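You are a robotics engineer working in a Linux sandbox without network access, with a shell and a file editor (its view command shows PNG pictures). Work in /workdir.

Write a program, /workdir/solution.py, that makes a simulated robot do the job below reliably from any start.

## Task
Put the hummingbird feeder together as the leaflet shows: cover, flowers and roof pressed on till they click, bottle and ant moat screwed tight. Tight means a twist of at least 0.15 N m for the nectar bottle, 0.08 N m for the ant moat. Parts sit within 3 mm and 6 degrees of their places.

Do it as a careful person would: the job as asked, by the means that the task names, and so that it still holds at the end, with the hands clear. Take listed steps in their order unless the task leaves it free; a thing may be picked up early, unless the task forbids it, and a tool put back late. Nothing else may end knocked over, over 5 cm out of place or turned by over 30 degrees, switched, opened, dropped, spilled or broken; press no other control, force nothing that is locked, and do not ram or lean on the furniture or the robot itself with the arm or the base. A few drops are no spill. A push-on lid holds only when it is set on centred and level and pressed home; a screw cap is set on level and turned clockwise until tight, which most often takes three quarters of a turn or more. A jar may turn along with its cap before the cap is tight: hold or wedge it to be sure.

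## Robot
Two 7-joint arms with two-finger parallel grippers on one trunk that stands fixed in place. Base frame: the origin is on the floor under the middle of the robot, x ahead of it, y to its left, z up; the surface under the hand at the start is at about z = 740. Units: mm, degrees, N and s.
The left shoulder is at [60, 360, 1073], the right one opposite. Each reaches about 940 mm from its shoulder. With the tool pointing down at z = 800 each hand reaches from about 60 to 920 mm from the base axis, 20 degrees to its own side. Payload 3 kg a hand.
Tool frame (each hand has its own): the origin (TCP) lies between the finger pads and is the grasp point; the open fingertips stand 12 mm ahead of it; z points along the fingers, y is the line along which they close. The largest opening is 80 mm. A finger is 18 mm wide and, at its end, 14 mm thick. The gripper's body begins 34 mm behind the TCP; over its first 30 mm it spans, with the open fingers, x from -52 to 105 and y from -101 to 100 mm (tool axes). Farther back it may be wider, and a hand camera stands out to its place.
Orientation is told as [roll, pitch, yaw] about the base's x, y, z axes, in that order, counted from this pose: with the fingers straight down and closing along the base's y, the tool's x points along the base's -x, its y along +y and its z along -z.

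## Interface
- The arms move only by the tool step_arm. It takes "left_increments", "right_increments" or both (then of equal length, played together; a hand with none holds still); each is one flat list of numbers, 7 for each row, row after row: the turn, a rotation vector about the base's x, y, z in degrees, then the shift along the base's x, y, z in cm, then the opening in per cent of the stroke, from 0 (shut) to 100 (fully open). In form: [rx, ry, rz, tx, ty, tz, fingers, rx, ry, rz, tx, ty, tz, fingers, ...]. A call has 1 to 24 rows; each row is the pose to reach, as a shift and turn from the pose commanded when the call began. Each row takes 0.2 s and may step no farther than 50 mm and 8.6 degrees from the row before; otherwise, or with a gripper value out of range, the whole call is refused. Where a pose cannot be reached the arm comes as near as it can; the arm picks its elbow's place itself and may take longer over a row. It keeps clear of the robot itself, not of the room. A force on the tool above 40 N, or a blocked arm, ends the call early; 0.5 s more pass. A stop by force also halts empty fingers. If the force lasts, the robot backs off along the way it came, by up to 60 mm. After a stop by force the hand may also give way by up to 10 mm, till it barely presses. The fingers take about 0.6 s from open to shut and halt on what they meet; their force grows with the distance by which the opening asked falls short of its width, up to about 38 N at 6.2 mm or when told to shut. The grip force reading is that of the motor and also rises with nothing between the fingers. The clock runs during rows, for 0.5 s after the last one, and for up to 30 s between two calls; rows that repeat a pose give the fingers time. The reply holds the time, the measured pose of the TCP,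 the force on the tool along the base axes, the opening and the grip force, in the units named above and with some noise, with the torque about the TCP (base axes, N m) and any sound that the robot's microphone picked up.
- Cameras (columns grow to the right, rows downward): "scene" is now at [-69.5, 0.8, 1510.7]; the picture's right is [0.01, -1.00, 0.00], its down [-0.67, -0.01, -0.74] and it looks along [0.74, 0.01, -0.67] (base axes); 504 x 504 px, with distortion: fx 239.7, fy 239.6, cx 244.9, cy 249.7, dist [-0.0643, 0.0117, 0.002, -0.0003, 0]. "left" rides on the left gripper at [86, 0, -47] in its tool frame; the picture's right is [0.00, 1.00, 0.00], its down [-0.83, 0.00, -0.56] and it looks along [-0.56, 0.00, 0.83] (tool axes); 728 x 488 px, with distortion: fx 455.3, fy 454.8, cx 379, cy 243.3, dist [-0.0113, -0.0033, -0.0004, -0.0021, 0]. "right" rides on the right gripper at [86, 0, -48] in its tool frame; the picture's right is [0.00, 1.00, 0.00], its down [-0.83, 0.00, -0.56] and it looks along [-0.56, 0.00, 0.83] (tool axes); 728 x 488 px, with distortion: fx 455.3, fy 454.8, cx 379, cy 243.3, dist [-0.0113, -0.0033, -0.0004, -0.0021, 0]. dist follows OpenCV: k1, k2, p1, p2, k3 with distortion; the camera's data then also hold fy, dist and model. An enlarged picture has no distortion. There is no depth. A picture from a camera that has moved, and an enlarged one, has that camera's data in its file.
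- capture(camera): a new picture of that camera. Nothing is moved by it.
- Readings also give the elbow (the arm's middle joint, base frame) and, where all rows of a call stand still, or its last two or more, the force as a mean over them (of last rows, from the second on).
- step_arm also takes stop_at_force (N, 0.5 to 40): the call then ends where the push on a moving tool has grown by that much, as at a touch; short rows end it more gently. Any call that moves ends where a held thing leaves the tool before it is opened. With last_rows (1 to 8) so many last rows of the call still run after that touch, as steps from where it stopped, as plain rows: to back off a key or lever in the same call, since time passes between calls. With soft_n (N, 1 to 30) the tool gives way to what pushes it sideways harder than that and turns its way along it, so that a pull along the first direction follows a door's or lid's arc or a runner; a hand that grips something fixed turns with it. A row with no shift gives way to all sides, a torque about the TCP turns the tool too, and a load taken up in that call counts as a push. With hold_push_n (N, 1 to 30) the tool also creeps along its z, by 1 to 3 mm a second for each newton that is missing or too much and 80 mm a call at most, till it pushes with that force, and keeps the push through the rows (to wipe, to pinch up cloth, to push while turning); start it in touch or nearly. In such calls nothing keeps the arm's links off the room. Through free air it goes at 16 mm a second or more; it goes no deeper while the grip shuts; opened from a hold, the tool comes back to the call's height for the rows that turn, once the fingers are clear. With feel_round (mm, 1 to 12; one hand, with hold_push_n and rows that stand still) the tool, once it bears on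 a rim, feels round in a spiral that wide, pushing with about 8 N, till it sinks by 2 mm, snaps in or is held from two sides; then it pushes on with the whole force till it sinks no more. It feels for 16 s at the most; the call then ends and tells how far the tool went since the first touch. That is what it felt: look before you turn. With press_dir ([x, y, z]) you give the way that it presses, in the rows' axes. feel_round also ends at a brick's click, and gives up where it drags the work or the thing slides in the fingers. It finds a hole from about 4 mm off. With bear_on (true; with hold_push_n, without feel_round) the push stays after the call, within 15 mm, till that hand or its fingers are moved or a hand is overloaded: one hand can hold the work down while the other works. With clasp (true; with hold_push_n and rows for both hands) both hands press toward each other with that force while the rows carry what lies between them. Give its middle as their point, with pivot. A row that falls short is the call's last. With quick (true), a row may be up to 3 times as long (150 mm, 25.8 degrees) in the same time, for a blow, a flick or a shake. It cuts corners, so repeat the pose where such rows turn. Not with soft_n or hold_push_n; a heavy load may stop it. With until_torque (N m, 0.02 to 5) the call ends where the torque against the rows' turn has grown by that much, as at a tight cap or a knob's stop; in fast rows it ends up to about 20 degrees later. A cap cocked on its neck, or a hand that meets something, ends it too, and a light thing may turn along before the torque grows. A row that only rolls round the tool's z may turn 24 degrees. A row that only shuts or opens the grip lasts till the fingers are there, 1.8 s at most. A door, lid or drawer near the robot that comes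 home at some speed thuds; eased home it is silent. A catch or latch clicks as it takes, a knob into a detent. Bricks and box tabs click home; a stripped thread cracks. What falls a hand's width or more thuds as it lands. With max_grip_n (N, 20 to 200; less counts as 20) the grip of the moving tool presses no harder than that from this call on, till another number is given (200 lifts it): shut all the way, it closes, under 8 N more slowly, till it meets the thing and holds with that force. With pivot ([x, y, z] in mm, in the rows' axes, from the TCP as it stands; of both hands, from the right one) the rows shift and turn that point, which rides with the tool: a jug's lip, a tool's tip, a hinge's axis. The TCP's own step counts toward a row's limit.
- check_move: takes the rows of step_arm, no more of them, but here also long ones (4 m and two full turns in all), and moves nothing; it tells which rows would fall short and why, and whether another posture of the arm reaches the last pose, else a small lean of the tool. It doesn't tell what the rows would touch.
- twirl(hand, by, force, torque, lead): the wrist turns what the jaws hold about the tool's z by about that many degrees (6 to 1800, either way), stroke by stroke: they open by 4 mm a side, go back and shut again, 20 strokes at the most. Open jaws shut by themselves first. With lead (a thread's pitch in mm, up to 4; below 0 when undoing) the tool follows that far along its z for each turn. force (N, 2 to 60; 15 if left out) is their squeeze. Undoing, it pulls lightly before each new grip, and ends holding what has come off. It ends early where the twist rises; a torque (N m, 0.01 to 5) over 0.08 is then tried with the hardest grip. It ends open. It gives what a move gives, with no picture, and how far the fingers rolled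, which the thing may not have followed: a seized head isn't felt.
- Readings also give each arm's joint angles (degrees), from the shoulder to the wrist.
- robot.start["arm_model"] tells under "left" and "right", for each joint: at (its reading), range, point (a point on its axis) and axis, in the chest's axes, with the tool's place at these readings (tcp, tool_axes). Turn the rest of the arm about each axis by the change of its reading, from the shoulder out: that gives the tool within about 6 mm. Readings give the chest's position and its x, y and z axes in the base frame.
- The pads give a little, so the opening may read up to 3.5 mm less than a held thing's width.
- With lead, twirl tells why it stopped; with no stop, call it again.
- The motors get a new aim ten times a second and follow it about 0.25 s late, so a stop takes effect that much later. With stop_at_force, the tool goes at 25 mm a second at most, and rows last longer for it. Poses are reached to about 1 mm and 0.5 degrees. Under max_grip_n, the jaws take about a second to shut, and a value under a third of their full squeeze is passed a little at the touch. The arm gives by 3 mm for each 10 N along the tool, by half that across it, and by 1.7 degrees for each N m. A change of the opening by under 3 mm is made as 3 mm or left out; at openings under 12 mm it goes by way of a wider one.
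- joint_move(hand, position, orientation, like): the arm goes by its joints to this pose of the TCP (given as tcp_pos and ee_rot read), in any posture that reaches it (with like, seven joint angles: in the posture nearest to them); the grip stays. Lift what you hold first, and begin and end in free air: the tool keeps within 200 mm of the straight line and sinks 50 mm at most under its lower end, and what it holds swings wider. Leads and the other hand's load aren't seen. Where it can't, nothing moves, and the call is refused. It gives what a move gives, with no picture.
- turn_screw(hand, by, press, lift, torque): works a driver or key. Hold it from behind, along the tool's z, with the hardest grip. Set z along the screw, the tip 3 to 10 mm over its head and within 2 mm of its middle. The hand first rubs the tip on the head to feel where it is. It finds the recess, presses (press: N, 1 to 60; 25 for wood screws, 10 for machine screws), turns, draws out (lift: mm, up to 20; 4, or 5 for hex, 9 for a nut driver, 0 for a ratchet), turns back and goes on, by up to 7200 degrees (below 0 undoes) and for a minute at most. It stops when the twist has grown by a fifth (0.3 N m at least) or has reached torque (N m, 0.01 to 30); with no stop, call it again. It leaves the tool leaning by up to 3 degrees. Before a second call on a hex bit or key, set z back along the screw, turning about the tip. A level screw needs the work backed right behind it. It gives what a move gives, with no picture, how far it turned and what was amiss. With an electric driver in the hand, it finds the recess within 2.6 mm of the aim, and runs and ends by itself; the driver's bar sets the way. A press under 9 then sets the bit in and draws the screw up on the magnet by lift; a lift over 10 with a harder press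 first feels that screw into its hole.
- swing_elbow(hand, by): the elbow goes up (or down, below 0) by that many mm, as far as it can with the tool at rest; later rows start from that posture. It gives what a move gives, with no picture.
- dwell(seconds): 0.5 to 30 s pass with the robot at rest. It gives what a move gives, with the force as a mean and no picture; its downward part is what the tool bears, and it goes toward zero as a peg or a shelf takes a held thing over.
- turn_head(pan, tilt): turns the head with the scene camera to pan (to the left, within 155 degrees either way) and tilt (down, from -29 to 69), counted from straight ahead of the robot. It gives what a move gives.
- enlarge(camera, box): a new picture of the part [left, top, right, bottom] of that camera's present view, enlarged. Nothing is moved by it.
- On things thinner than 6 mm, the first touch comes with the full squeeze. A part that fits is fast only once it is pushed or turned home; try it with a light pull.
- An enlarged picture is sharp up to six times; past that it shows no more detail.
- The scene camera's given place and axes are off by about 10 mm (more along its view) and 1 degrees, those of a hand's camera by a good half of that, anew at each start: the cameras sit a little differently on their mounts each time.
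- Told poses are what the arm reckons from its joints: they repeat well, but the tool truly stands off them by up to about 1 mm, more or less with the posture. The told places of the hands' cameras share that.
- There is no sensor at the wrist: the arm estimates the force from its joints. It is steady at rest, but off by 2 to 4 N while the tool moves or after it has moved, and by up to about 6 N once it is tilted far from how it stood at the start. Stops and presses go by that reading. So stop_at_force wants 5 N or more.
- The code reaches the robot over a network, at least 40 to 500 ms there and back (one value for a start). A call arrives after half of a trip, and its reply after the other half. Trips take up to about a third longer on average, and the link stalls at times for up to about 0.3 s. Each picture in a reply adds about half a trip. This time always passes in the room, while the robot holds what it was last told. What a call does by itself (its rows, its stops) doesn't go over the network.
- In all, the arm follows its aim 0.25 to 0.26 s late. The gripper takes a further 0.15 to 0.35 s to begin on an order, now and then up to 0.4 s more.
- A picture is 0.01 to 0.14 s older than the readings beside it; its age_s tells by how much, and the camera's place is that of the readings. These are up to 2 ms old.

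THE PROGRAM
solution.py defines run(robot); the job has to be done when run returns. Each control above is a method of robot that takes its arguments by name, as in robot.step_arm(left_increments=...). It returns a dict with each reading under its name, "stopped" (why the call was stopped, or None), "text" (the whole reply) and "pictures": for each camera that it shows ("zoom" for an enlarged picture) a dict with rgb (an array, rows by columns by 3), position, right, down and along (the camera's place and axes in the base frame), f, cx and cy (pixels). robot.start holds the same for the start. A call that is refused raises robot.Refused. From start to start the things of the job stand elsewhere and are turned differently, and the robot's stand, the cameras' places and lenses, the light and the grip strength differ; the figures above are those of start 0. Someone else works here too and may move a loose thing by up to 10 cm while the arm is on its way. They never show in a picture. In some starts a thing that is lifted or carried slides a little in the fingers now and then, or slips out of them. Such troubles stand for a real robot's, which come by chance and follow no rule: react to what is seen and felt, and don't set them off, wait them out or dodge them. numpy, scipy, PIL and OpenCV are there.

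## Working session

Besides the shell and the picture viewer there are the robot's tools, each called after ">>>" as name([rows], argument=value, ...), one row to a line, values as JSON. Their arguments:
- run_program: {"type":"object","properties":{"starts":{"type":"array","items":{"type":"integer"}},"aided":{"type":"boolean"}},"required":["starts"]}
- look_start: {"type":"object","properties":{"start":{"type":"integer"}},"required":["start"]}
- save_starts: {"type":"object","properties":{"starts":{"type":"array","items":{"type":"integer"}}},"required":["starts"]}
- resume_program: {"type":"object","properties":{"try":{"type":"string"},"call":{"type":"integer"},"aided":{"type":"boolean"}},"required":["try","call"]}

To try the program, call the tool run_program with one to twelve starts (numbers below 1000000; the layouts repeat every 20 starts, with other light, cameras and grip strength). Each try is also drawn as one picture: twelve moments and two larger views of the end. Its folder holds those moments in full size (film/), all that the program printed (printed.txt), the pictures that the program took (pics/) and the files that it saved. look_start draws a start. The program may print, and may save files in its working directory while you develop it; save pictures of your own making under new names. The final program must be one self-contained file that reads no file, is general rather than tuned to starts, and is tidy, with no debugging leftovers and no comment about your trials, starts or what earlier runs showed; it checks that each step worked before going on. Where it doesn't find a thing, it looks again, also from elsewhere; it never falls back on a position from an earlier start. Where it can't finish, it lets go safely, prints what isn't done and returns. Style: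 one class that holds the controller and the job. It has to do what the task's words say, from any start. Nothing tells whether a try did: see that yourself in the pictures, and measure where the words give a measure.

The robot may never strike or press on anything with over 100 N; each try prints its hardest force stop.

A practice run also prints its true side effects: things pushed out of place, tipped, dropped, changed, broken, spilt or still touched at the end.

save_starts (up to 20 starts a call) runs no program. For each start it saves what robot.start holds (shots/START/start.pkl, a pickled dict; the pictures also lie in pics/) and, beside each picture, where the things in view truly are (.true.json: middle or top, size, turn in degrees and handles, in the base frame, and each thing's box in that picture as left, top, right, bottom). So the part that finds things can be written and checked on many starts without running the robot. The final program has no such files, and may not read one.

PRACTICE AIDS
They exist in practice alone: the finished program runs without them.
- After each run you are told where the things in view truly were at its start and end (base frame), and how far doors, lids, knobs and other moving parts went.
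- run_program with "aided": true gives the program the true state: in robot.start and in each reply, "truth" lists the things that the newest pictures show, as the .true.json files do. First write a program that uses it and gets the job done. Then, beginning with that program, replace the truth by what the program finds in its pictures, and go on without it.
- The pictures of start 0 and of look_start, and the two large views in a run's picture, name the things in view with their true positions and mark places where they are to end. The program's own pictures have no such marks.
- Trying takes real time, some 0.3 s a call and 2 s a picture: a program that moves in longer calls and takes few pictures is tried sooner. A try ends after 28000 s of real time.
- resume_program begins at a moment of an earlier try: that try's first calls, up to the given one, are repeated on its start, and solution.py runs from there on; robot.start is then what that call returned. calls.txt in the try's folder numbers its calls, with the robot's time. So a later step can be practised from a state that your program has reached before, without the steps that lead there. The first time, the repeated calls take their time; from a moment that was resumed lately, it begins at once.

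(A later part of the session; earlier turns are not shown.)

```bash
cd /workdir && cat src/c_vision.py; cat dev/build.sh dev/resume.sh; ls dev
```

```text
# -------------------------------------------------------------------- vision


def body(kind, frame):
    return SimpleNamespace(kind=kind, shape=SHAPES[kind], pose=frame, merit=0.0, fitted=False)


def placed(thing, frame):
    return SimpleNamespace(**{**vars(thing), "pose": frame})


def middle(thing):
    return carried(thing.pose, thing.shape.centre)


def ramp(values, low, high):
    return np.clip((values - low) / (high - low), 0, 1)


def colour_maps(rgb):
    """For each colour of the kit, how well each pixel agrees with it (0 to 1)."""
    smooth = cv2.GaussianBlur(rgb.astype(np.float32) / 255, (0, 0), 1.0)
    hue, saturation, value = cv2.split(cv2.cvtColor(smooth, cv2.COLOR_RGB2HSV))

    pallor = smooth.min(2)
    contrast = pallor / (cv2.blur(pallor, (81, 81)) + 0.01)

    def near(wanted, width, slope):
        return ramp(abs(wrapped(hue - wanted)), width + slope, width)

    return {
        "red": near(358, 12, 5) * ramp(saturation, 0.35, 0.5),
        "yellow": near(46, 12, 5) * ramp(saturation, 0.4, 0.55),
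        "teal": near(167, 35, 20) * ramp(saturation, 0.08, 0.18),
        "copper": near(20, 7, 6) * ramp(saturation, 0.42, 0.56),
        "brown": near(30, 15, 10) * ramp(saturation, 0.12, 0.25),
        "white": ramp(saturation, 0.5, 0.3) * ramp(contrast, 1.0, 1.2),
        "grey": ramp(saturation - 0.15 * near(230, 50, 30), 0.25, 0.15) * ramp(value, 0.15, 0.28),
        "black": ramp(saturation, 0.4, 0.25) * ramp(value, 0.75, 0.4),
    }


def told_pose(picture):
    camera = np.eye(4)
    camera[:3] = np.column_stack([picture[key] for key in ("right", "down", "along", "position")])
    return camera


def make_view(picture, tool, mount, opening):
    """A picture made ready for matching; mount is the camera's pose in the tool frame."""
    image = cv2.GaussianBlur(np.sqrt(picture["rgb"].astype(np.float32) / 255), (0, 0), 0.9)
    dx, dy = (cv2.Sobel(image, -1, *order, scale=1 / 8) for order in ((1, 0), (0, 1)))
    direction = np.dstack([(dx * dx - dy * dy).sum(2), 2 * (dx * dy).sum(2)])
    strength = length(direction)[..., None]
    view = SimpleNamespace(
        camera=tool @ mount, image=image, focal=picture["f"],
        centre=np.array([picture["cx"], picture["cy"]]), colours=colour_maps(picture["rgb"]),
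        directions=direction / (strength + 0.015 ** 2), free=np.zeros(image.shape[:2], np.uint8))
    view.free[4:-4, 4:-4] = 1
    for side in (-1, 1):
        for outline in ([(0, 13), (16, 13), (17, -8), (0, -8)],
                        [(2, -8), (17, -8), (30, -26), (30, -40), (2, -40)]):
            corners = [(x, side * (opening / 2 + y - 0.5), z) for y, z in outline for x in (-11, 11)]
            blank(view.free, view, carried(tool, corners))
    return view


def blank(image, view, points):
    """Clear the part of the image that these points span."""
    pixels = np.clip(project(view, points)[0], -9999, 9999)
    cv2.fillConvexPoly(image, cv2.convexHull(pixels.astype(np.int32)), 0)


def project(view, points):
    """The pixels of these points, and how many pixels a mm covers there."""
    local = (points - view.camera[:3, 3]) @ view.camera[:3, :3]
    scale = view.focal / np.maximum(local[..., 2], 1.0)
    return local[..., :2] * scale[..., None] + view.centre, scale


def on_level(view, pixels, height):
    """Where the rays through these pixels meet the level plane at this height."""
    rays = np.c_[(pixels - view.centre) / view.focal, np.ones(len(pixels))] @ view.camera[:3, :3].T
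    eye = view.camera[:3, 3]
    return eye + rays * ((height - eye[2]) / np.minimum(rays[:, 2], -1e-3))[:, None]


def sample(image, pixels, mode=cv2.INTER_LINEAR):
    count = pixels.size // 2
    grid = np.zeros((count // 256 + 1, 256, 2), np.float32)
    grid.reshape(-1, 2)[:count] = np.clip(pixels.reshape(-1, 2), -9999, 9999)
    values = cv2.remap(image, grid, None, mode, borderMode=cv2.BORDER_CONSTANT)
    return values.reshape(-1, *image.shape[2:])[:count].reshape(pixels.shape[:-1] + image.shape[2:])


def hidden(points, eye, things):
    """Which points are screened from the eye by these things."""
    screened = np.zeros(len(points), bool)
    for thing in things:
        back = inverse(thing.pose)
        starts = carried(back, points)
        rays = unit(carried(back, eye) - starts)
        for solid in thing.shape.solids:
            offsets = solid.heart - starts
            nearest = (offsets * rays).sum(1)
            half = np.sqrt(np.maximum(solid.radius ** 2 - length(offsets) ** 2 + nearest ** 2, 0))
            meets = np.flatnonzero((half > 0) & (nearest + half > 0.6) & ~screened)
            if len(meets):
                steps = np.linspace(np.maximum(nearest - half, 0.6)[meets], (nearest + half)[meets],
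                                    int(np.clip(2 * solid.radius, 20, 120)), axis=1)
                path = starts[meets, None] + rays[meets, None] * steps[..., None]
                screened[meets] = within(solid, path).any(1)
    return screened


def contour(thing, view, others=()):
    """The thing's edges and flanks that the camera can see: points and tangents."""
    eye = view.camera[:3, 3]
    points, tangents = [thing.shape.edges], [thing.shape.tangents]
    for solid in thing.shape.solids:
        x, y, z = carried(inverse(thing.pose), eye) - solid.centre
        for (r0, z0), (r1, z1) in zip(solid.outline, np.roll(solid.outline, -1, 0)):
            count = int(np.hypot(r1 - r0, z1 - z0) / thing.shape.spacing)
            if z1 <= z0 or count < 2:
                continue
            cosine = (r0 + (r1 - r0) / (z1 - z0) * (z - z0)) / max(np.hypot(x, y), 1e-6)
            for side in (-1, 1) if abs(cosine) < 1 else ():
                angle = np.arctan2(y, x) + side * np.arccos(cosine)
                ends = [(r * np.cos(angle), r * np.sin(angle), h) for r, h in ((r0, z0), (r1, z1))]
                points.append(np.linspace(*ends, count + 2)[1:-1] + solid.centre)
                tangents.append(np.tile(unit(np.subtract(*ends)), (count, 1)))
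    points = carried(thing.pose, np.vstack(points))
    seen = ~hidden(points, eye, [thing, *others])
    return points[seen], np.vstack(tangents)[seen] @ thing.pose[:3, :3].T


def skin(thing, view, others=()):
    """Points of the thing's surface that the camera can see, and their colours."""
    points = carried(thing.pose, thing.shape.skin)
    seen = ~hidden(points, view.camera[:3, 3], [thing, *others])
    return points[seen], thing.shape.colours[seen]


def normals_of(view, points, tangents):
    along = unit(project(view, points + 0.1 * tangents)[0] - project(view, points)[0])
    return np.stack([along[..., 1], -along[..., 0]], -1)


def match_edges(view, points, tangents, reach):
    """For each contour point, the offset across it to the picture's edge, and a weight."""
    pixels, scale = project(view, points)
    normals = normals_of(view, points, tangents)
    window = np.maximum(reach * scale, 2.0)
    steps = np.linspace(-1.2, 1.2, 37)
    across = pixels[:, None] + normals[:, None] * np.outer(window, steps)[..., None]
    beside = normals[:, None, ::-1] * [-1.2, 1.2]
    profile = sum(sample(view.image, across + k * beside) for k in (-1, 0, 1)) / 3
    slope = length(profile[:, 2:] - profile[:, :-2]) / (window * (steps[2] - steps[0]))[:, None]
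    peaks = (slope[:, 1:-1] >= slope[:, 2:]) & (slope[:, 1:-1] > slope[:, :-2])
    best = (peaks * slope[:, 1:-1] * np.exp(-steps[2:-2] ** 2)).argmax(1)
    rows = np.arange(len(points))
    before, peak, after = (slope[rows, best + k] for k in range(3))
    shift = np.clip(0.5 * (before - after) / (before - 2 * peak + after - 1e-9), -1, 1)
    offsets = (steps[best + 2] + shift * (steps[1] - steps[0])) * window
    found = pixels + normals * offsets[:, None]
    doubled = np.c_[normals[:, 0] ** 2 - normals[:, 1] ** 2, 2 * normals.prod(1)]
    aligned = (unit(sample(view.directions, found)) * doubled).sum(1)
    free = sample(view.free, pixels, cv2.INTER_NEAREST) * sample(view.free, found, cv2.INTER_NEAREST)
    weights = peaks[rows, best] * ramp(peak, 0.003, 0.025) * ramp(aligned, 0.3, 0.8) * free
    return SimpleNamespace(points=points, pixels=pixels, scale=scale, normals=normals,
                           offsets=offsets, weights=weights, free=free > 0)


def fit(thing, views, slack, others=(), axes=None, reach=2.5, shifts=None):
    """Lay the thing's contour on the edges in the views.

    slack is how far it may be from its present pose: three shifts and three turns, about its
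    middle or in the given frame. Given the shifts at which each view shows the thing, the camera's pose on its
    hand is adjusted to explain them, and that correction is returned.
    """
    axes, centre = (np.eye(3), middle(thing)) if axes is None else (axes[:3, :3], axes[:3, 3])
    mount_slack = np.array([4, 4, 7, 0.7, 0.7, 0.7]) * (1e-4 if shifts is None else 1)
    spread = np.r_[slack, mount_slack, [0.3] * 3 * len(views)]
    start, cameras = thing.pose, [view.camera for view in views]
    state = np.zeros(len(spread))
    state[12:] = 0 if shifts is None else np.ravel(shifts)
    for window in reach * np.array([1, 0.7, 0.5, 0.35, 0.25, 0.2, 0.2]):
        matrix, vector = np.diag(spread ** -2.0), -state / spread ** 2
        for k, view in enumerate(views):
            points, tangents = contour(thing, view, others)
            if len(points) < 8:
                continue
            own = slice(12 + 3 * k, 15 + 3 * k)
            found = match_edges(view, points + state[own], tangents, window)
            turn, eye = view.camera[:3, :3], view.camera[:3, 3]
            depthwise = -((found.pixels - view.centre) * found.normals).sum(1) / view.focal
            pull = np.c_[found.normals, depthwise] @ turn.T
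            rows = np.zeros((len(points), len(state)))
            rows[:, :3], rows[:, own], rows[:, 6:9] = pull @ axes, pull, -pull @ turn
            rows[:, 3:6] = np.radians(np.cross(points - centre - axes @ state[:3], pull)) @ axes
            rows[:, 9:12] = -np.radians(np.cross(points - eye, pull)) @ turn
            rows *= found.scale[:, None]
            tolerance = np.maximum(0.4 * window * found.scale, 0.6)
            weights = found.weights / (1 + (found.offsets / tolerance) ** 2)
            weights *= min(1, 60 / max(found.weights.sum(), 1)) / 0.5 ** 2
            matrix += rows.T @ (rows * weights[:, None])
            vector += rows.T @ (weights * found.offsets)
        state += np.linalg.solve(matrix, vector)
        thing.pose = pose(centre + axes @ state[:3], axes @ state[3:6]) @ pose(-centre) @ start
        for view, camera in zip(views, cameras):
            view.camera = camera @ pose(state[6:9], state[9:12])
    return pose(state[6:9], state[9:12])


def merit(thing, view, others=()):
    """How well the view bears the thing out by its edges and colours, from 0 to 1."""
    points, tangents = contour(thing, view, others)
    spots, colours = skin(thing, view, others)
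    if len(points) < 8 or len(spots) < 4:
        return 0.0
    found = match_edges(view, points, tangents, 0.6)
    pixels = project(view, spots)[0]
    free = sample(view.free, pixels, cv2.INTER_NEAREST) > 0
    close = ramp(abs(found.offsets) / np.maximum(0.5 * found.scale, 1.2), 1.5, 0.7)
    matching = sum((sample(view.colours[name], pixels) * (colours == name))[free].sum()
                   for name in set(colours))
    borne_out = (np.sqrt(found.weights) * close).sum() / (found.free.sum() + 0.02 * len(points) + 3)
    return borne_out * np.sqrt(matching / (free.sum() + 1))


def exposure(thing, view, others=()):
    """The share of the thing's contour that is in the picture and not behind others."""
    points = contour(thing, view)[0]
    free = sample(view.free, project(view, points)[0], cv2.INTER_NEAREST) > 0
    return np.sum(~hidden(points[free], view.camera[:3, 3], others)) / max(len(points), 1)


def distinct(thing, view, others):
    """Whether the thing is neither mostly behind others nor a mere patch of something yellow."""
    halo = project(view, middle(thing) + around(1.7 * thing.shape.radius, 24))[0]
    return (exposure(thing, view, others) > 0.4 * exposure(thing, view)
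            and sample(view.colours["yellow"], halo).mean() < 0.6)


def resting(kind, tilt, heading, level):
    """The pose of a part that rests on this level, tipped by tilt, its middle over the origin."""
    frame = spin(heading) @ pose(turn=(0, -tilt, 0))
    frame[:2, 3] = -carried(frame, SHAPES[kind].centre)[:2]
    frame[2, 3] = level - carried(frame, SHAPES[kind].edges)[:, 2].min()
    return frame


def turns_of(model):
    """Turns about the shape's own axis that cover the ways it can look."""
    step = np.clip(200 / model.radius, 4, 18)
    return np.arange(-model.period / 2, model.period / 2, step) if model.period else [0]


def rests(kind, level, tilts):
    """The ways in which a part can rest on a level with these tilts."""
    model = SHAPES[kind]
    headings = {True: turns_of(model), False: np.arange(0, 360, min(15, 600 / model.radius))}
    return [resting(kind, tilt, heading, level) for tilt in tilts
            for heading in headings[tilt % 180 == 0]]


def disc(radius, step):
    line = step * np.arange(-(radius // step), radius // step + 1)
    grid = np.stack(np.meshgrid(line, line, [0.0]), -1).reshape(-1, 3)
    return grid[length(grid) <= radius]


def thinned(count, most):
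    return np.unique(np.linspace(0, count - 1, min(count, most)).astype(int))


def scan(model, view, frames, shifts, step, others=()):
    """Try each frame at each shift; gives scores by frame and shift."""
    anchor = shifts.mean(0)
    blur = max(0.4 * step * project(view, frames[0][:3, 3] + anchor)[1], 0.6)
    field = cv2.GaussianBlur(view.directions * view.free[..., None], (0, 0), blur)
    field *= 1 / max(np.percentile(length(field[::3, ::3]), 99), 0.1)
    scores = np.zeros((len(frames), len(shifts)))
    for score, frame in zip(scores, frames):
        thing = placed(model, pose(anchor) @ frame)
        points, tangents = contour(thing, view, others)
        spots, colours = skin(thing, view, others)
        if len(points) < 8 or len(spots) < 4:
            continue
        tint, seen = 0.0, 4.0
        for k in thinned(len(spots), 36):
            pixels = project(view, spots[k] - anchor + shifts)[0][None]
            free = sample(view.free, pixels, cv2.INTER_NEAREST)[0]
            tint, seen = tint + free * sample(view.colours[colours[k]], pixels)[0], seen + free
        tint /= seen
        likely = np.argsort(-tint)[:max(150, 9000 // len(frames))]
        likely = likely[tint[likely] >= 0.4 * tint.max()]
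        chosen = thinned(len(points), 180)
        moved = points[chosen, None] - anchor + shifts[likely]
        normals = normals_of(view, moved, tangents[chosen, None])
        pixels = project(view, moved)[0]
        doubled = np.stack([normals[..., 0] ** 2 - normals[..., 1] ** 2, 2 * normals.prod(-1)], -1)
        seen = sample(view.free, pixels, cv2.INTER_NEAREST).sum(0) + 0.15 * len(chosen)
        score[likely] = (sample(field, pixels) * doubled).sum((0, 2)) / seen * (0.3 + tint[likely])
    return scores


def recognise(model, view, frames, shifts, step, slack, others=(), axes=None, tries=4):
    """The best fit to the view that grows out of the most promising frames and shifts."""
    scores = scan(model, view, frames, shifts, step, others)
    best = None
    for k in np.argsort(-scores.max(1))[:tries]:
        thing = placed(model, pose(shifts[scores[k].argmax()]) @ frames[k])
        fit(thing, [view], slack, others, axes, reach=1.2 * step)
        thing.merit = merit(thing, view, others)
        if best is None or thing.merit > best.merit:
            best = thing
    return best


def peaks(scores, places, apart, count):
    """The best places that lie this far apart."""
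    scores, found = scores.copy(), []
    while len(found) < count and scores.max() > 0:
        found.append(places[scores.argmax()])
        scores[length(places - found[-1]) < apart] = 0
    return found


def candidates(kind, view, level, tilts, count, others):
    """The likeliest poses of this kind of thing anywhere in the view."""
    model = body(kind, np.eye(4))
    step = np.clip(model.shape.radius / 12, 3, 9)
    grid = np.stack(np.meshgrid(np.arange(200, 1050, step), np.arange(-650, 900, step), [0.0]), -1)
    grid = grid[sample(view.free, project(view, grid + level * UP)[0], cv2.INTER_NEAREST) > 0]
    if not len(grid):
        return []
    frames = rests(kind, level, tilts[:1]) + rests(kind, level, tilts[1:2])[::3]
    unexplained = copy(view)
    unexplained.colours = {name: image.copy() for name, image in view.colours.items()}
    for other in others:
        if other.kind not in FURNISHINGS and exposure(other, view):
            for solid in other.shape.solids:
                rims = np.vstack([around(radius, 16, height) for radius, height in solid.outline])
                blank(unexplained.colours[solid.colour], view, carried(other.pose, rims + solid.centre))
    scores = scan(model, unexplained, frames, grid, step).max(0)
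    return [recognise(model, view, rests(kind, level, tilts), place + disc(3 * step, step / 2),
                      step / 2, resting_slack(kind), others, tries=3)
            for place in peaks(scores, grid, min(model.shape.radius, 60), count)]


def resting_slack(kind):
    return [9, 9, 0.1, 0.01, 0.01, 5] if kind in FURNISHINGS else [6, 6, 4, 3, 3, 10]


def uprighted(frame):
    return pose(frame[:3, 3], -lean_of(frame[:3, 2])) @ pose(-frame[:3, 3]) @ frame


#!/bin/bash
cd /workdir; cat src/[a-e]_*.py > solution.py
[ "$1" = final ] || cat dev/debug.py >> solution.py
python3 -c "
import ast;ast.parse(open('/workdir/solution.py').read())"; wc -l solution.py
#!/bin/bash
# dev/resume.sh RUN_DIR CALL : builds solution.py that goes on from the step that began at that call
cd /workdir; dev/build.sh
python3 - "$1" "$2" <<'P'
import sys,base64
b=open('runs/%s/v/state_c%s.pkl'%(sys.argv[1],sys.argv[2]),'rb').read()
open('solution.py','a').write('\nimport base64\nRESUME=_pickle.loads(base64.b64decode(%r))\n'%base64.b64encode(b))
P
ba.py
ba2.py
base.py
build.sh
calib.py
cam17_basin.npy
cam17_cover.npy
col.py
collect.py
data.py
debug.py
dims.py
e1.py
e10.py
e11.py
e12.py
e13.py
e2.py
e3.py
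e4.py
e5.py
e6.py
e7.py
e8.py
e9.py
fl.pkl
last.sh
meas.py
mont.py
mounts.pkl
obs.pkl
off.py
prof.py
recal.py
resume.sh
rp.py
sub.py
t1.py
t2.py
t_disc.py
t_held.py
top.py
wide.py
```

```bash
cd /workdir && cat dev/debug.py dev/rp.py; nproc; free -g; ls runs/025_start0
```

```text
# ---- development logging
import time as _time, pickle as _pickle, traceback as _tb, functools as _ft, os as _os
np.set_printoptions(suppress=True, linewidth=220, precision=1)
_LOG = open('log.txt', 'w'); _S = SimpleNamespace(job=None, n=0, calls=0, view=None, depth=0, truth=[], t0=_time.process_time())
_os.makedirs('v', exist_ok=True)
_NAME = {'basin': 'feeder basin', 'ring': 'perch ring', 'washer': 'neck washer', 'cover': 'feeder cover', 'crown': 'feeder cover', 'flower': 'feeder flower', 'bottle': 'nectar bottle', 'roof': 'copper roof', 'moat': 'ant moat'}
_H = {'basin': 34, 'ring': 11, 'washer': 5, 'cover': 36, 'crown': 36, 'flower': 24, 'bottle': 128, 'roof': 46, 'moat': 62}
def _log(*a):
    print('%6.1f c%d' % (_S.job.readings['time'], _S.calls), ' ' * _S.depth, *a, file=_LOG, flush=True)
def _desc(t):
    s = '%s %s T%.1f y%.0f m%.2f' % (t.kind, t.pose[:3, 3], tilt_of(t.pose), bearing(t.pose[:3, 0]), t.merit)
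    c = [o for o in _S.truth if o['name'] == _NAME.get(t.kind)]
    if c:
        p = carried(t.pose, UP * _H[t.kind] / 2); o = min(c, key=lambda o: length(p - o['centre']))
        s += ' ERR %s trueT%d y%d' % (p - o['centre'], o['tilt'], o['yaw'])
    return s
def _flush():
    if _S.view is None: return
    v, rgb, n = _S.view; _S.view = None
    im = rgb.copy(); im[v.free == 0] //= 2
    for t in _S.job.things:
        px = project(v, middle(t))[0]
        if not (-300 < px[0] < 1000 and -300 < px[1] < 800): continue
        for x, y in project(v, contour(t, v, _S.job.around_of(t) if t.kind in PARTS else [])[0])[0]:
            if 0 < x < 728 and 0 < y < 488: cv2.circle(im, (int(x * 8), int(y * 8)), 5, (0, 255, 0) if t is not _S.job.work else (0, 255, 255), -1, cv2.LINE_AA, 3)
    cv2.putText(im, str(n), (5, 22), 0, .8, (255, 255, 255), 2)
    cv2.imwrite('v/%03d.jpg' % n, im[..., ::-1], [1, 88])
def _state(j):
    cp = lambda t: dict(kind=t.kind, work=t is j.work, pose=t.pose.copy(), fitted=t.fitted, merit=t.merit)
    return dict(things=[cp(t) for t in j.things], leads=[cp(t) for t in j.leads], **{k: _pickle.loads(_pickle.dumps(v)) for k, v in vars(j).items() if k not in ('robot', 'readings', 'things', 'work', 'leads')})
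_call = FeederAssembly.call
def _call2(self, control, **kw):
    _flush()
    r = _call(self, control, **kw); _S.calls += 1; h = self.hand
    t = r.get('truth')
    if t: _S.truth = t['things'] if isinstance(t, dict) else t
    if t and self.grip is not None and control == 'step_arm':
        w = self.work; c = [o for o in _S.truth if o['name'] == _NAME[w.kind]]; tool = self.tool()
        if c:
            o = min(c, key=lambda o: length(tool[:3, 3] - o['centre'])); p = carried(inverse(tool), o['centre'])
            if getattr(_S, 'w', None) is not w or length(p - _S.p) > 1.6 or abs(o['tilt'] - _S.tl) > 1.5:
                _log('INHAND', w.kind, 'true', p, 'believed', carried(inverse(self.grip), UP * _H[w.kind] / 2), 'tilt', o['tilt'], 'slant%.0f z%.0f' % (slant_of(tool), tool[2, 3])); _S.w, _S.p, _S.tl = w, p, o['tilt']
    _S.reply = r
    if control == 'step_arm':
        o = {k: v for k, v in kw.items() if 'incr' not in k}
        extra = [l[:260] for l in r['text'].split('\n') if not l.startswith(('left_', 'right_', 'time', 'chest', 'head', 'left joints', 'right joints', 'stops so', 'truth'))]
        if o or extra or len(kw[h + '_increments']) == 7:
            _log('ARM', h, o, r[h + '_tcp_pos'], r[h + '_ee_rot'], 'F', r[h + '_wrist_force'], 'M', r[h + '_moment'], 'w', r[h + '_grip_width'], [e.replace('the force on the tool changed by as much as was asked; the commanded pose now lies on the row\'s line, as far along as the tool got', 'touch') for e in extra])
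        j = r[h + '_joint angles']
        if abs(j[6] + 45) > 152 or abs(j[4]) > 150 or j[5] < -20 or j[5] > 168 or j[3] > 168: _log('JOINTS', j)
    return r
FeederAssembly.call = _call2
_look = FeederAssembly.look
def _look2(self):
    v = _look(self); _S.n += 1; pic = _S.reply['pictures']['zoom']
    _S.view = v, pic['rgb'], _S.n
    _pickle.dump(dict(pic={**pic, 'rgb': cv2.imencode('.png', pic['rgb'])[1]}, tool=self.tool(), width=self.readings[self.hand + '_grip_width'], truth=_S.truth, state=_state(self)), open('v/%03d.pkl' % _S.n, 'wb'))
    _log('LOOK', _S.n, self.hand, self.tool()[:3, 3], 'tw%.0f sl%.0f' % (twist_of(self.hand, self.tool()), slant_of(self.tool())), 'j7', self.readings[self.hand + '_joint angles'][6], 'cpu%.0f' % (_time.process_time() - _S.t0))
    return v
FeederAssembly.look = _look2
def _wrap(name, after=None, before=None):
    f = getattr(FeederAssembly, name)
    def g(self, *a, **k):
        if before: before(self, *a)
        _S.depth += 1
        try: r = f(self, *a, **k)
        except Exception as e:
            if not getattr(e, 'logged', 0): _log('RAISE', name, repr(e)); e.logged = 1
            if not isinstance(e, RuntimeError): _tb.print_exc(file=_LOG)
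            raise
        finally: _S.depth -= 1
        if after: after(self, r, *a)
        return r
    setattr(FeederAssembly, name, g)
def _step(s, step, *a):
    _log('=====', step.__name__, *a); _pickle.dump(_state(s), open('v/state_c%d.pkl' % _S.calls, 'wb'))
_wrap('carry_out', before=_step)
_wrap('observe', lambda s, r, t, *a: _log('observe', r, _desc(t)))
_wrap('discover', lambda s, r, *a: [_log('new', _desc(t)) for t in s.things if id(t) not in _S.old], lambda s, *a: setattr(_S, 'old', [id(t) for t in s.things]))
_wrap('calibrate', lambda s, r, t: _log('mount', s.mounts[s.hand][:3, 3], _desc(t)))
_wrap('locate_feeder', lambda s, r, k, *a: _log('feeder', r, _desc(s.fitted(k)), 'merit %.2f' % _S.last.merit))
_wrap('locate_held', lambda s, r, *a: _log('held', r, 'm%.2f' % _S.last.merit, _desc(s.work), 'change', (_S.g @ inverse(s.grip))[:3, 3], turn_between(np.eye(4), _S.g @ inverse(s.grip))), lambda s, *a: setattr(_S, 'g', s.grip) or setattr(_S, 'g', s.grip))
_wrap('plan_pick', lambda s, r, *a: _log('plan', r.hand, _desc(r.thing), 'cost%.1f open%.0f slant%.0f pitch%.0f gz%.1f tw%.0f' % (r.cost, r.opening, slant_of(r.tool), slant_of(r.grip), r.grip[2, 3], twist_of(r.hand, r.tool))))
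_wrap('measure', lambda s, r, *a: _log('measure', r, (_S.last.pose - s.seat(s.work.kind))[:3, 3], _desc(_S.last)))
_wrap('free_spot', lambda s, r, *a: _log('site', r))
_wrap('forget', lambda s, r, t: _log('FORGET', _desc(t)))
_wrap('deliver', lambda s, r, *a: _log('delivered', _desc(s.work), 'over seat', (s.work.pose - s.seat(s.work.kind))[:3, 3]))
for _n in ('inspect', 'hover', 'screw_on', 'fetch', 'put_down', 'recover', 'search', 'click', 'move'): _wrap(_n)
_recognise = recognise
def recognise(*a, **k):
    _S.last = _recognise(*a, **k); return _S.last
def run(robot):
    if 'RESUME' in globals(): robot.start['pictures'] = {h: dict(rgb=np.zeros((488, 728, 3)), right=(1, 0, 0), down=(0, 1, 0), along=(0, 0, 1), position=(0, 0, 0)) for h in SHOULDER}
    j = _S.job = FeederAssembly(robot)
    try: RESUME
    except NameError: j.run()
    else:
        st = RESUME
        for k, v in st.items():
            if k not in ('things', 'leads'): setattr(j, k, v)
        for key in ('things', 'leads'):
            for d in st[key]:
                t = body(d['kind'], d['pose']); t.fitted = d['fitted']; t.merit = d['merit']; getattr(j, key).append(t)
                if t.kind == 'cover': t.shape = COVERS[j.flowers]
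                if d['work']: j.work = t
        skip = [sum(t.fitted and t is not j.work for t in j.things) + j.flowers]
        _co = j.carry_out
        def co(step, *a):
            skip[0] -= 1
            return True if skip[0] >= 0 else _co(step, *a)
        j.carry_out = co
        j.run()
    finally: _flush()
import pickle, glob, sys, time, os
for _f in sorted(glob.glob('/workdir/src/[a-e]_*.py')): exec(compile(open(_f).read(), _f, 'exec'))
np.set_printoptions(suppress=True, linewidth=220, precision=1)
NAME = {'basin': 'feeder basin', 'ring': 'perch ring', 'washer': 'neck washer', 'cover': 'feeder cover', 'crown': 'feeder cover', 'flower': 'feeder flower', 'bottle': 'nectar bottle', 'roof': 'copper roof', 'moat': 'ant moat', 'flower tray': 'flower tray', 'perch tray': 'perch tray', 'leaflet': 'feeder leaflet'}
HH = {'basin': 34, 'ring': 11, 'washer': 5, 'cover': 36, 'crown': 36, 'flower': 24, 'bottle': 128, 'roof': 46, 'moat': 62, 'flower tray': 22, 'perch tray': 16, 'leaflet': 266}
def rdir(run): return glob.glob('/workdir/runs/%s' % run.replace('_', '_start', 1) if 'start' not in run else run)[0]
def load(run, n):
    d = pickle.load(open('%s/v/%03d.pkl' % (rdir(run), n), 'rb')); d['pic']['rgb'] = cv2.imdecode(d['pic']['rgb'], 1); return d
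def job(run, n):
    d = load(run, n); st = d['state']; j = FeederAssembly.__new__(FeederAssembly); j.work = None; j.things = []
    for k, v in st.items():
        if k != 'things': setattr(j, k, v)
    j.leads = []; j.flowers = st.get('flowers', 5 - len(st.get('ports', ())))
    for e in st['things']:
        t = body(e['kind'], e['pose']); t.fitted = e['fitted']; t.merit = e['merit']; j.things.append(t)
        if e['work']: j.work = t
        if t.kind == 'cover': t.shape = COVERS[j.flowers]
    if not hasattr(j, 'wanted'): j.wanted = {k: t.count for k, t in THINGS.items()}; j.misses = []
    j.tool = lambda hand=None: d['tool']
    j.readings = {j.hand + '_grip_width': d['width']}
    if run[:3] <= '023':
        M = pickle.load(open('/workdir/dev/mounts.pkl', 'rb')); j.mounts = {h: M[run, h] for h in SHOULDER}
    v = make_view(d['pic'], d['tool'], j.mounts[j.hand], d['width']); v.rgb = d['pic']['rgb']; v.tool = d['tool']; v.truth = d['truth']
    return j, v
def err(t, truth):
    c = [o for o in truth if o['name'] == NAME.get(t.kind)]
    if not c: return None, None
    p = carried(t.pose, UP * HH[t.kind] / 2 + (66 * (t.kind == 'leaflet'), 0, 0)); o = min(c, key=lambda o: length(p - o['centre']))
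    return p - o['centre'], o
def desc(t, truth=()):
    s = '%s %s T%.1f y%.0f m%.2f' % (t.kind, t.pose[:3, 3], tilt_of(t.pose), bearing(t.pose[:3, 0]), t.merit)
    e, o = err(t, truth)
    return s + (' ERR %s trueT%d y%d' % (e, o['tilt'], o['yaw']) if o else '')
def draw(v, things, label=''):
    im = v.rgb.copy(); im[v.free == 0] //= 2
    for t in things:
        for x, y in project(v, contour(t, v)[0])[0]:
            if 0 < x < 728 and 0 < y < 488: cv2.circle(im, (int(x * 8), int(y * 8)), 7, (0, 255, 0), -1, cv2.LINE_AA, 3)
    cv2.putText(im, label, (5, 22), 0, .7, (255, 255, 255), 2)
    return im
def sheet(ims, cols=2, sc=1.0):
    ims = [cv2.resize(i, None, fx=sc, fy=sc, interpolation=cv2.INTER_AREA) for i in ims]
    ims += [0 * ims[0]] * (-len(ims) % cols)
    cv2.imwrite('/workdir/pics/a.png', np.vstack([np.hstack(ims[k:k + cols]) for k in range(0, len(ims), cols)])[..., ::-1])
def looks(run, key):
    """numbers of the LOOKs that are followed by a log line containing key"""
    out, n = [], None
    for l in open(rdir(run) + '/log.txt'):
        if ' LOOK ' in l: n = int(l.split('LOOK')[1].split()[0])
        elif key in l and n not in out: out.append(n)
    return out
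2
               total        used        free      shared  buff/cache   available
Mem:               3           0           3           0           0           3
Swap:              0           0           0
calls.txt
film
film.png
log.txt
pics
printed.txt
solution.py
v
```

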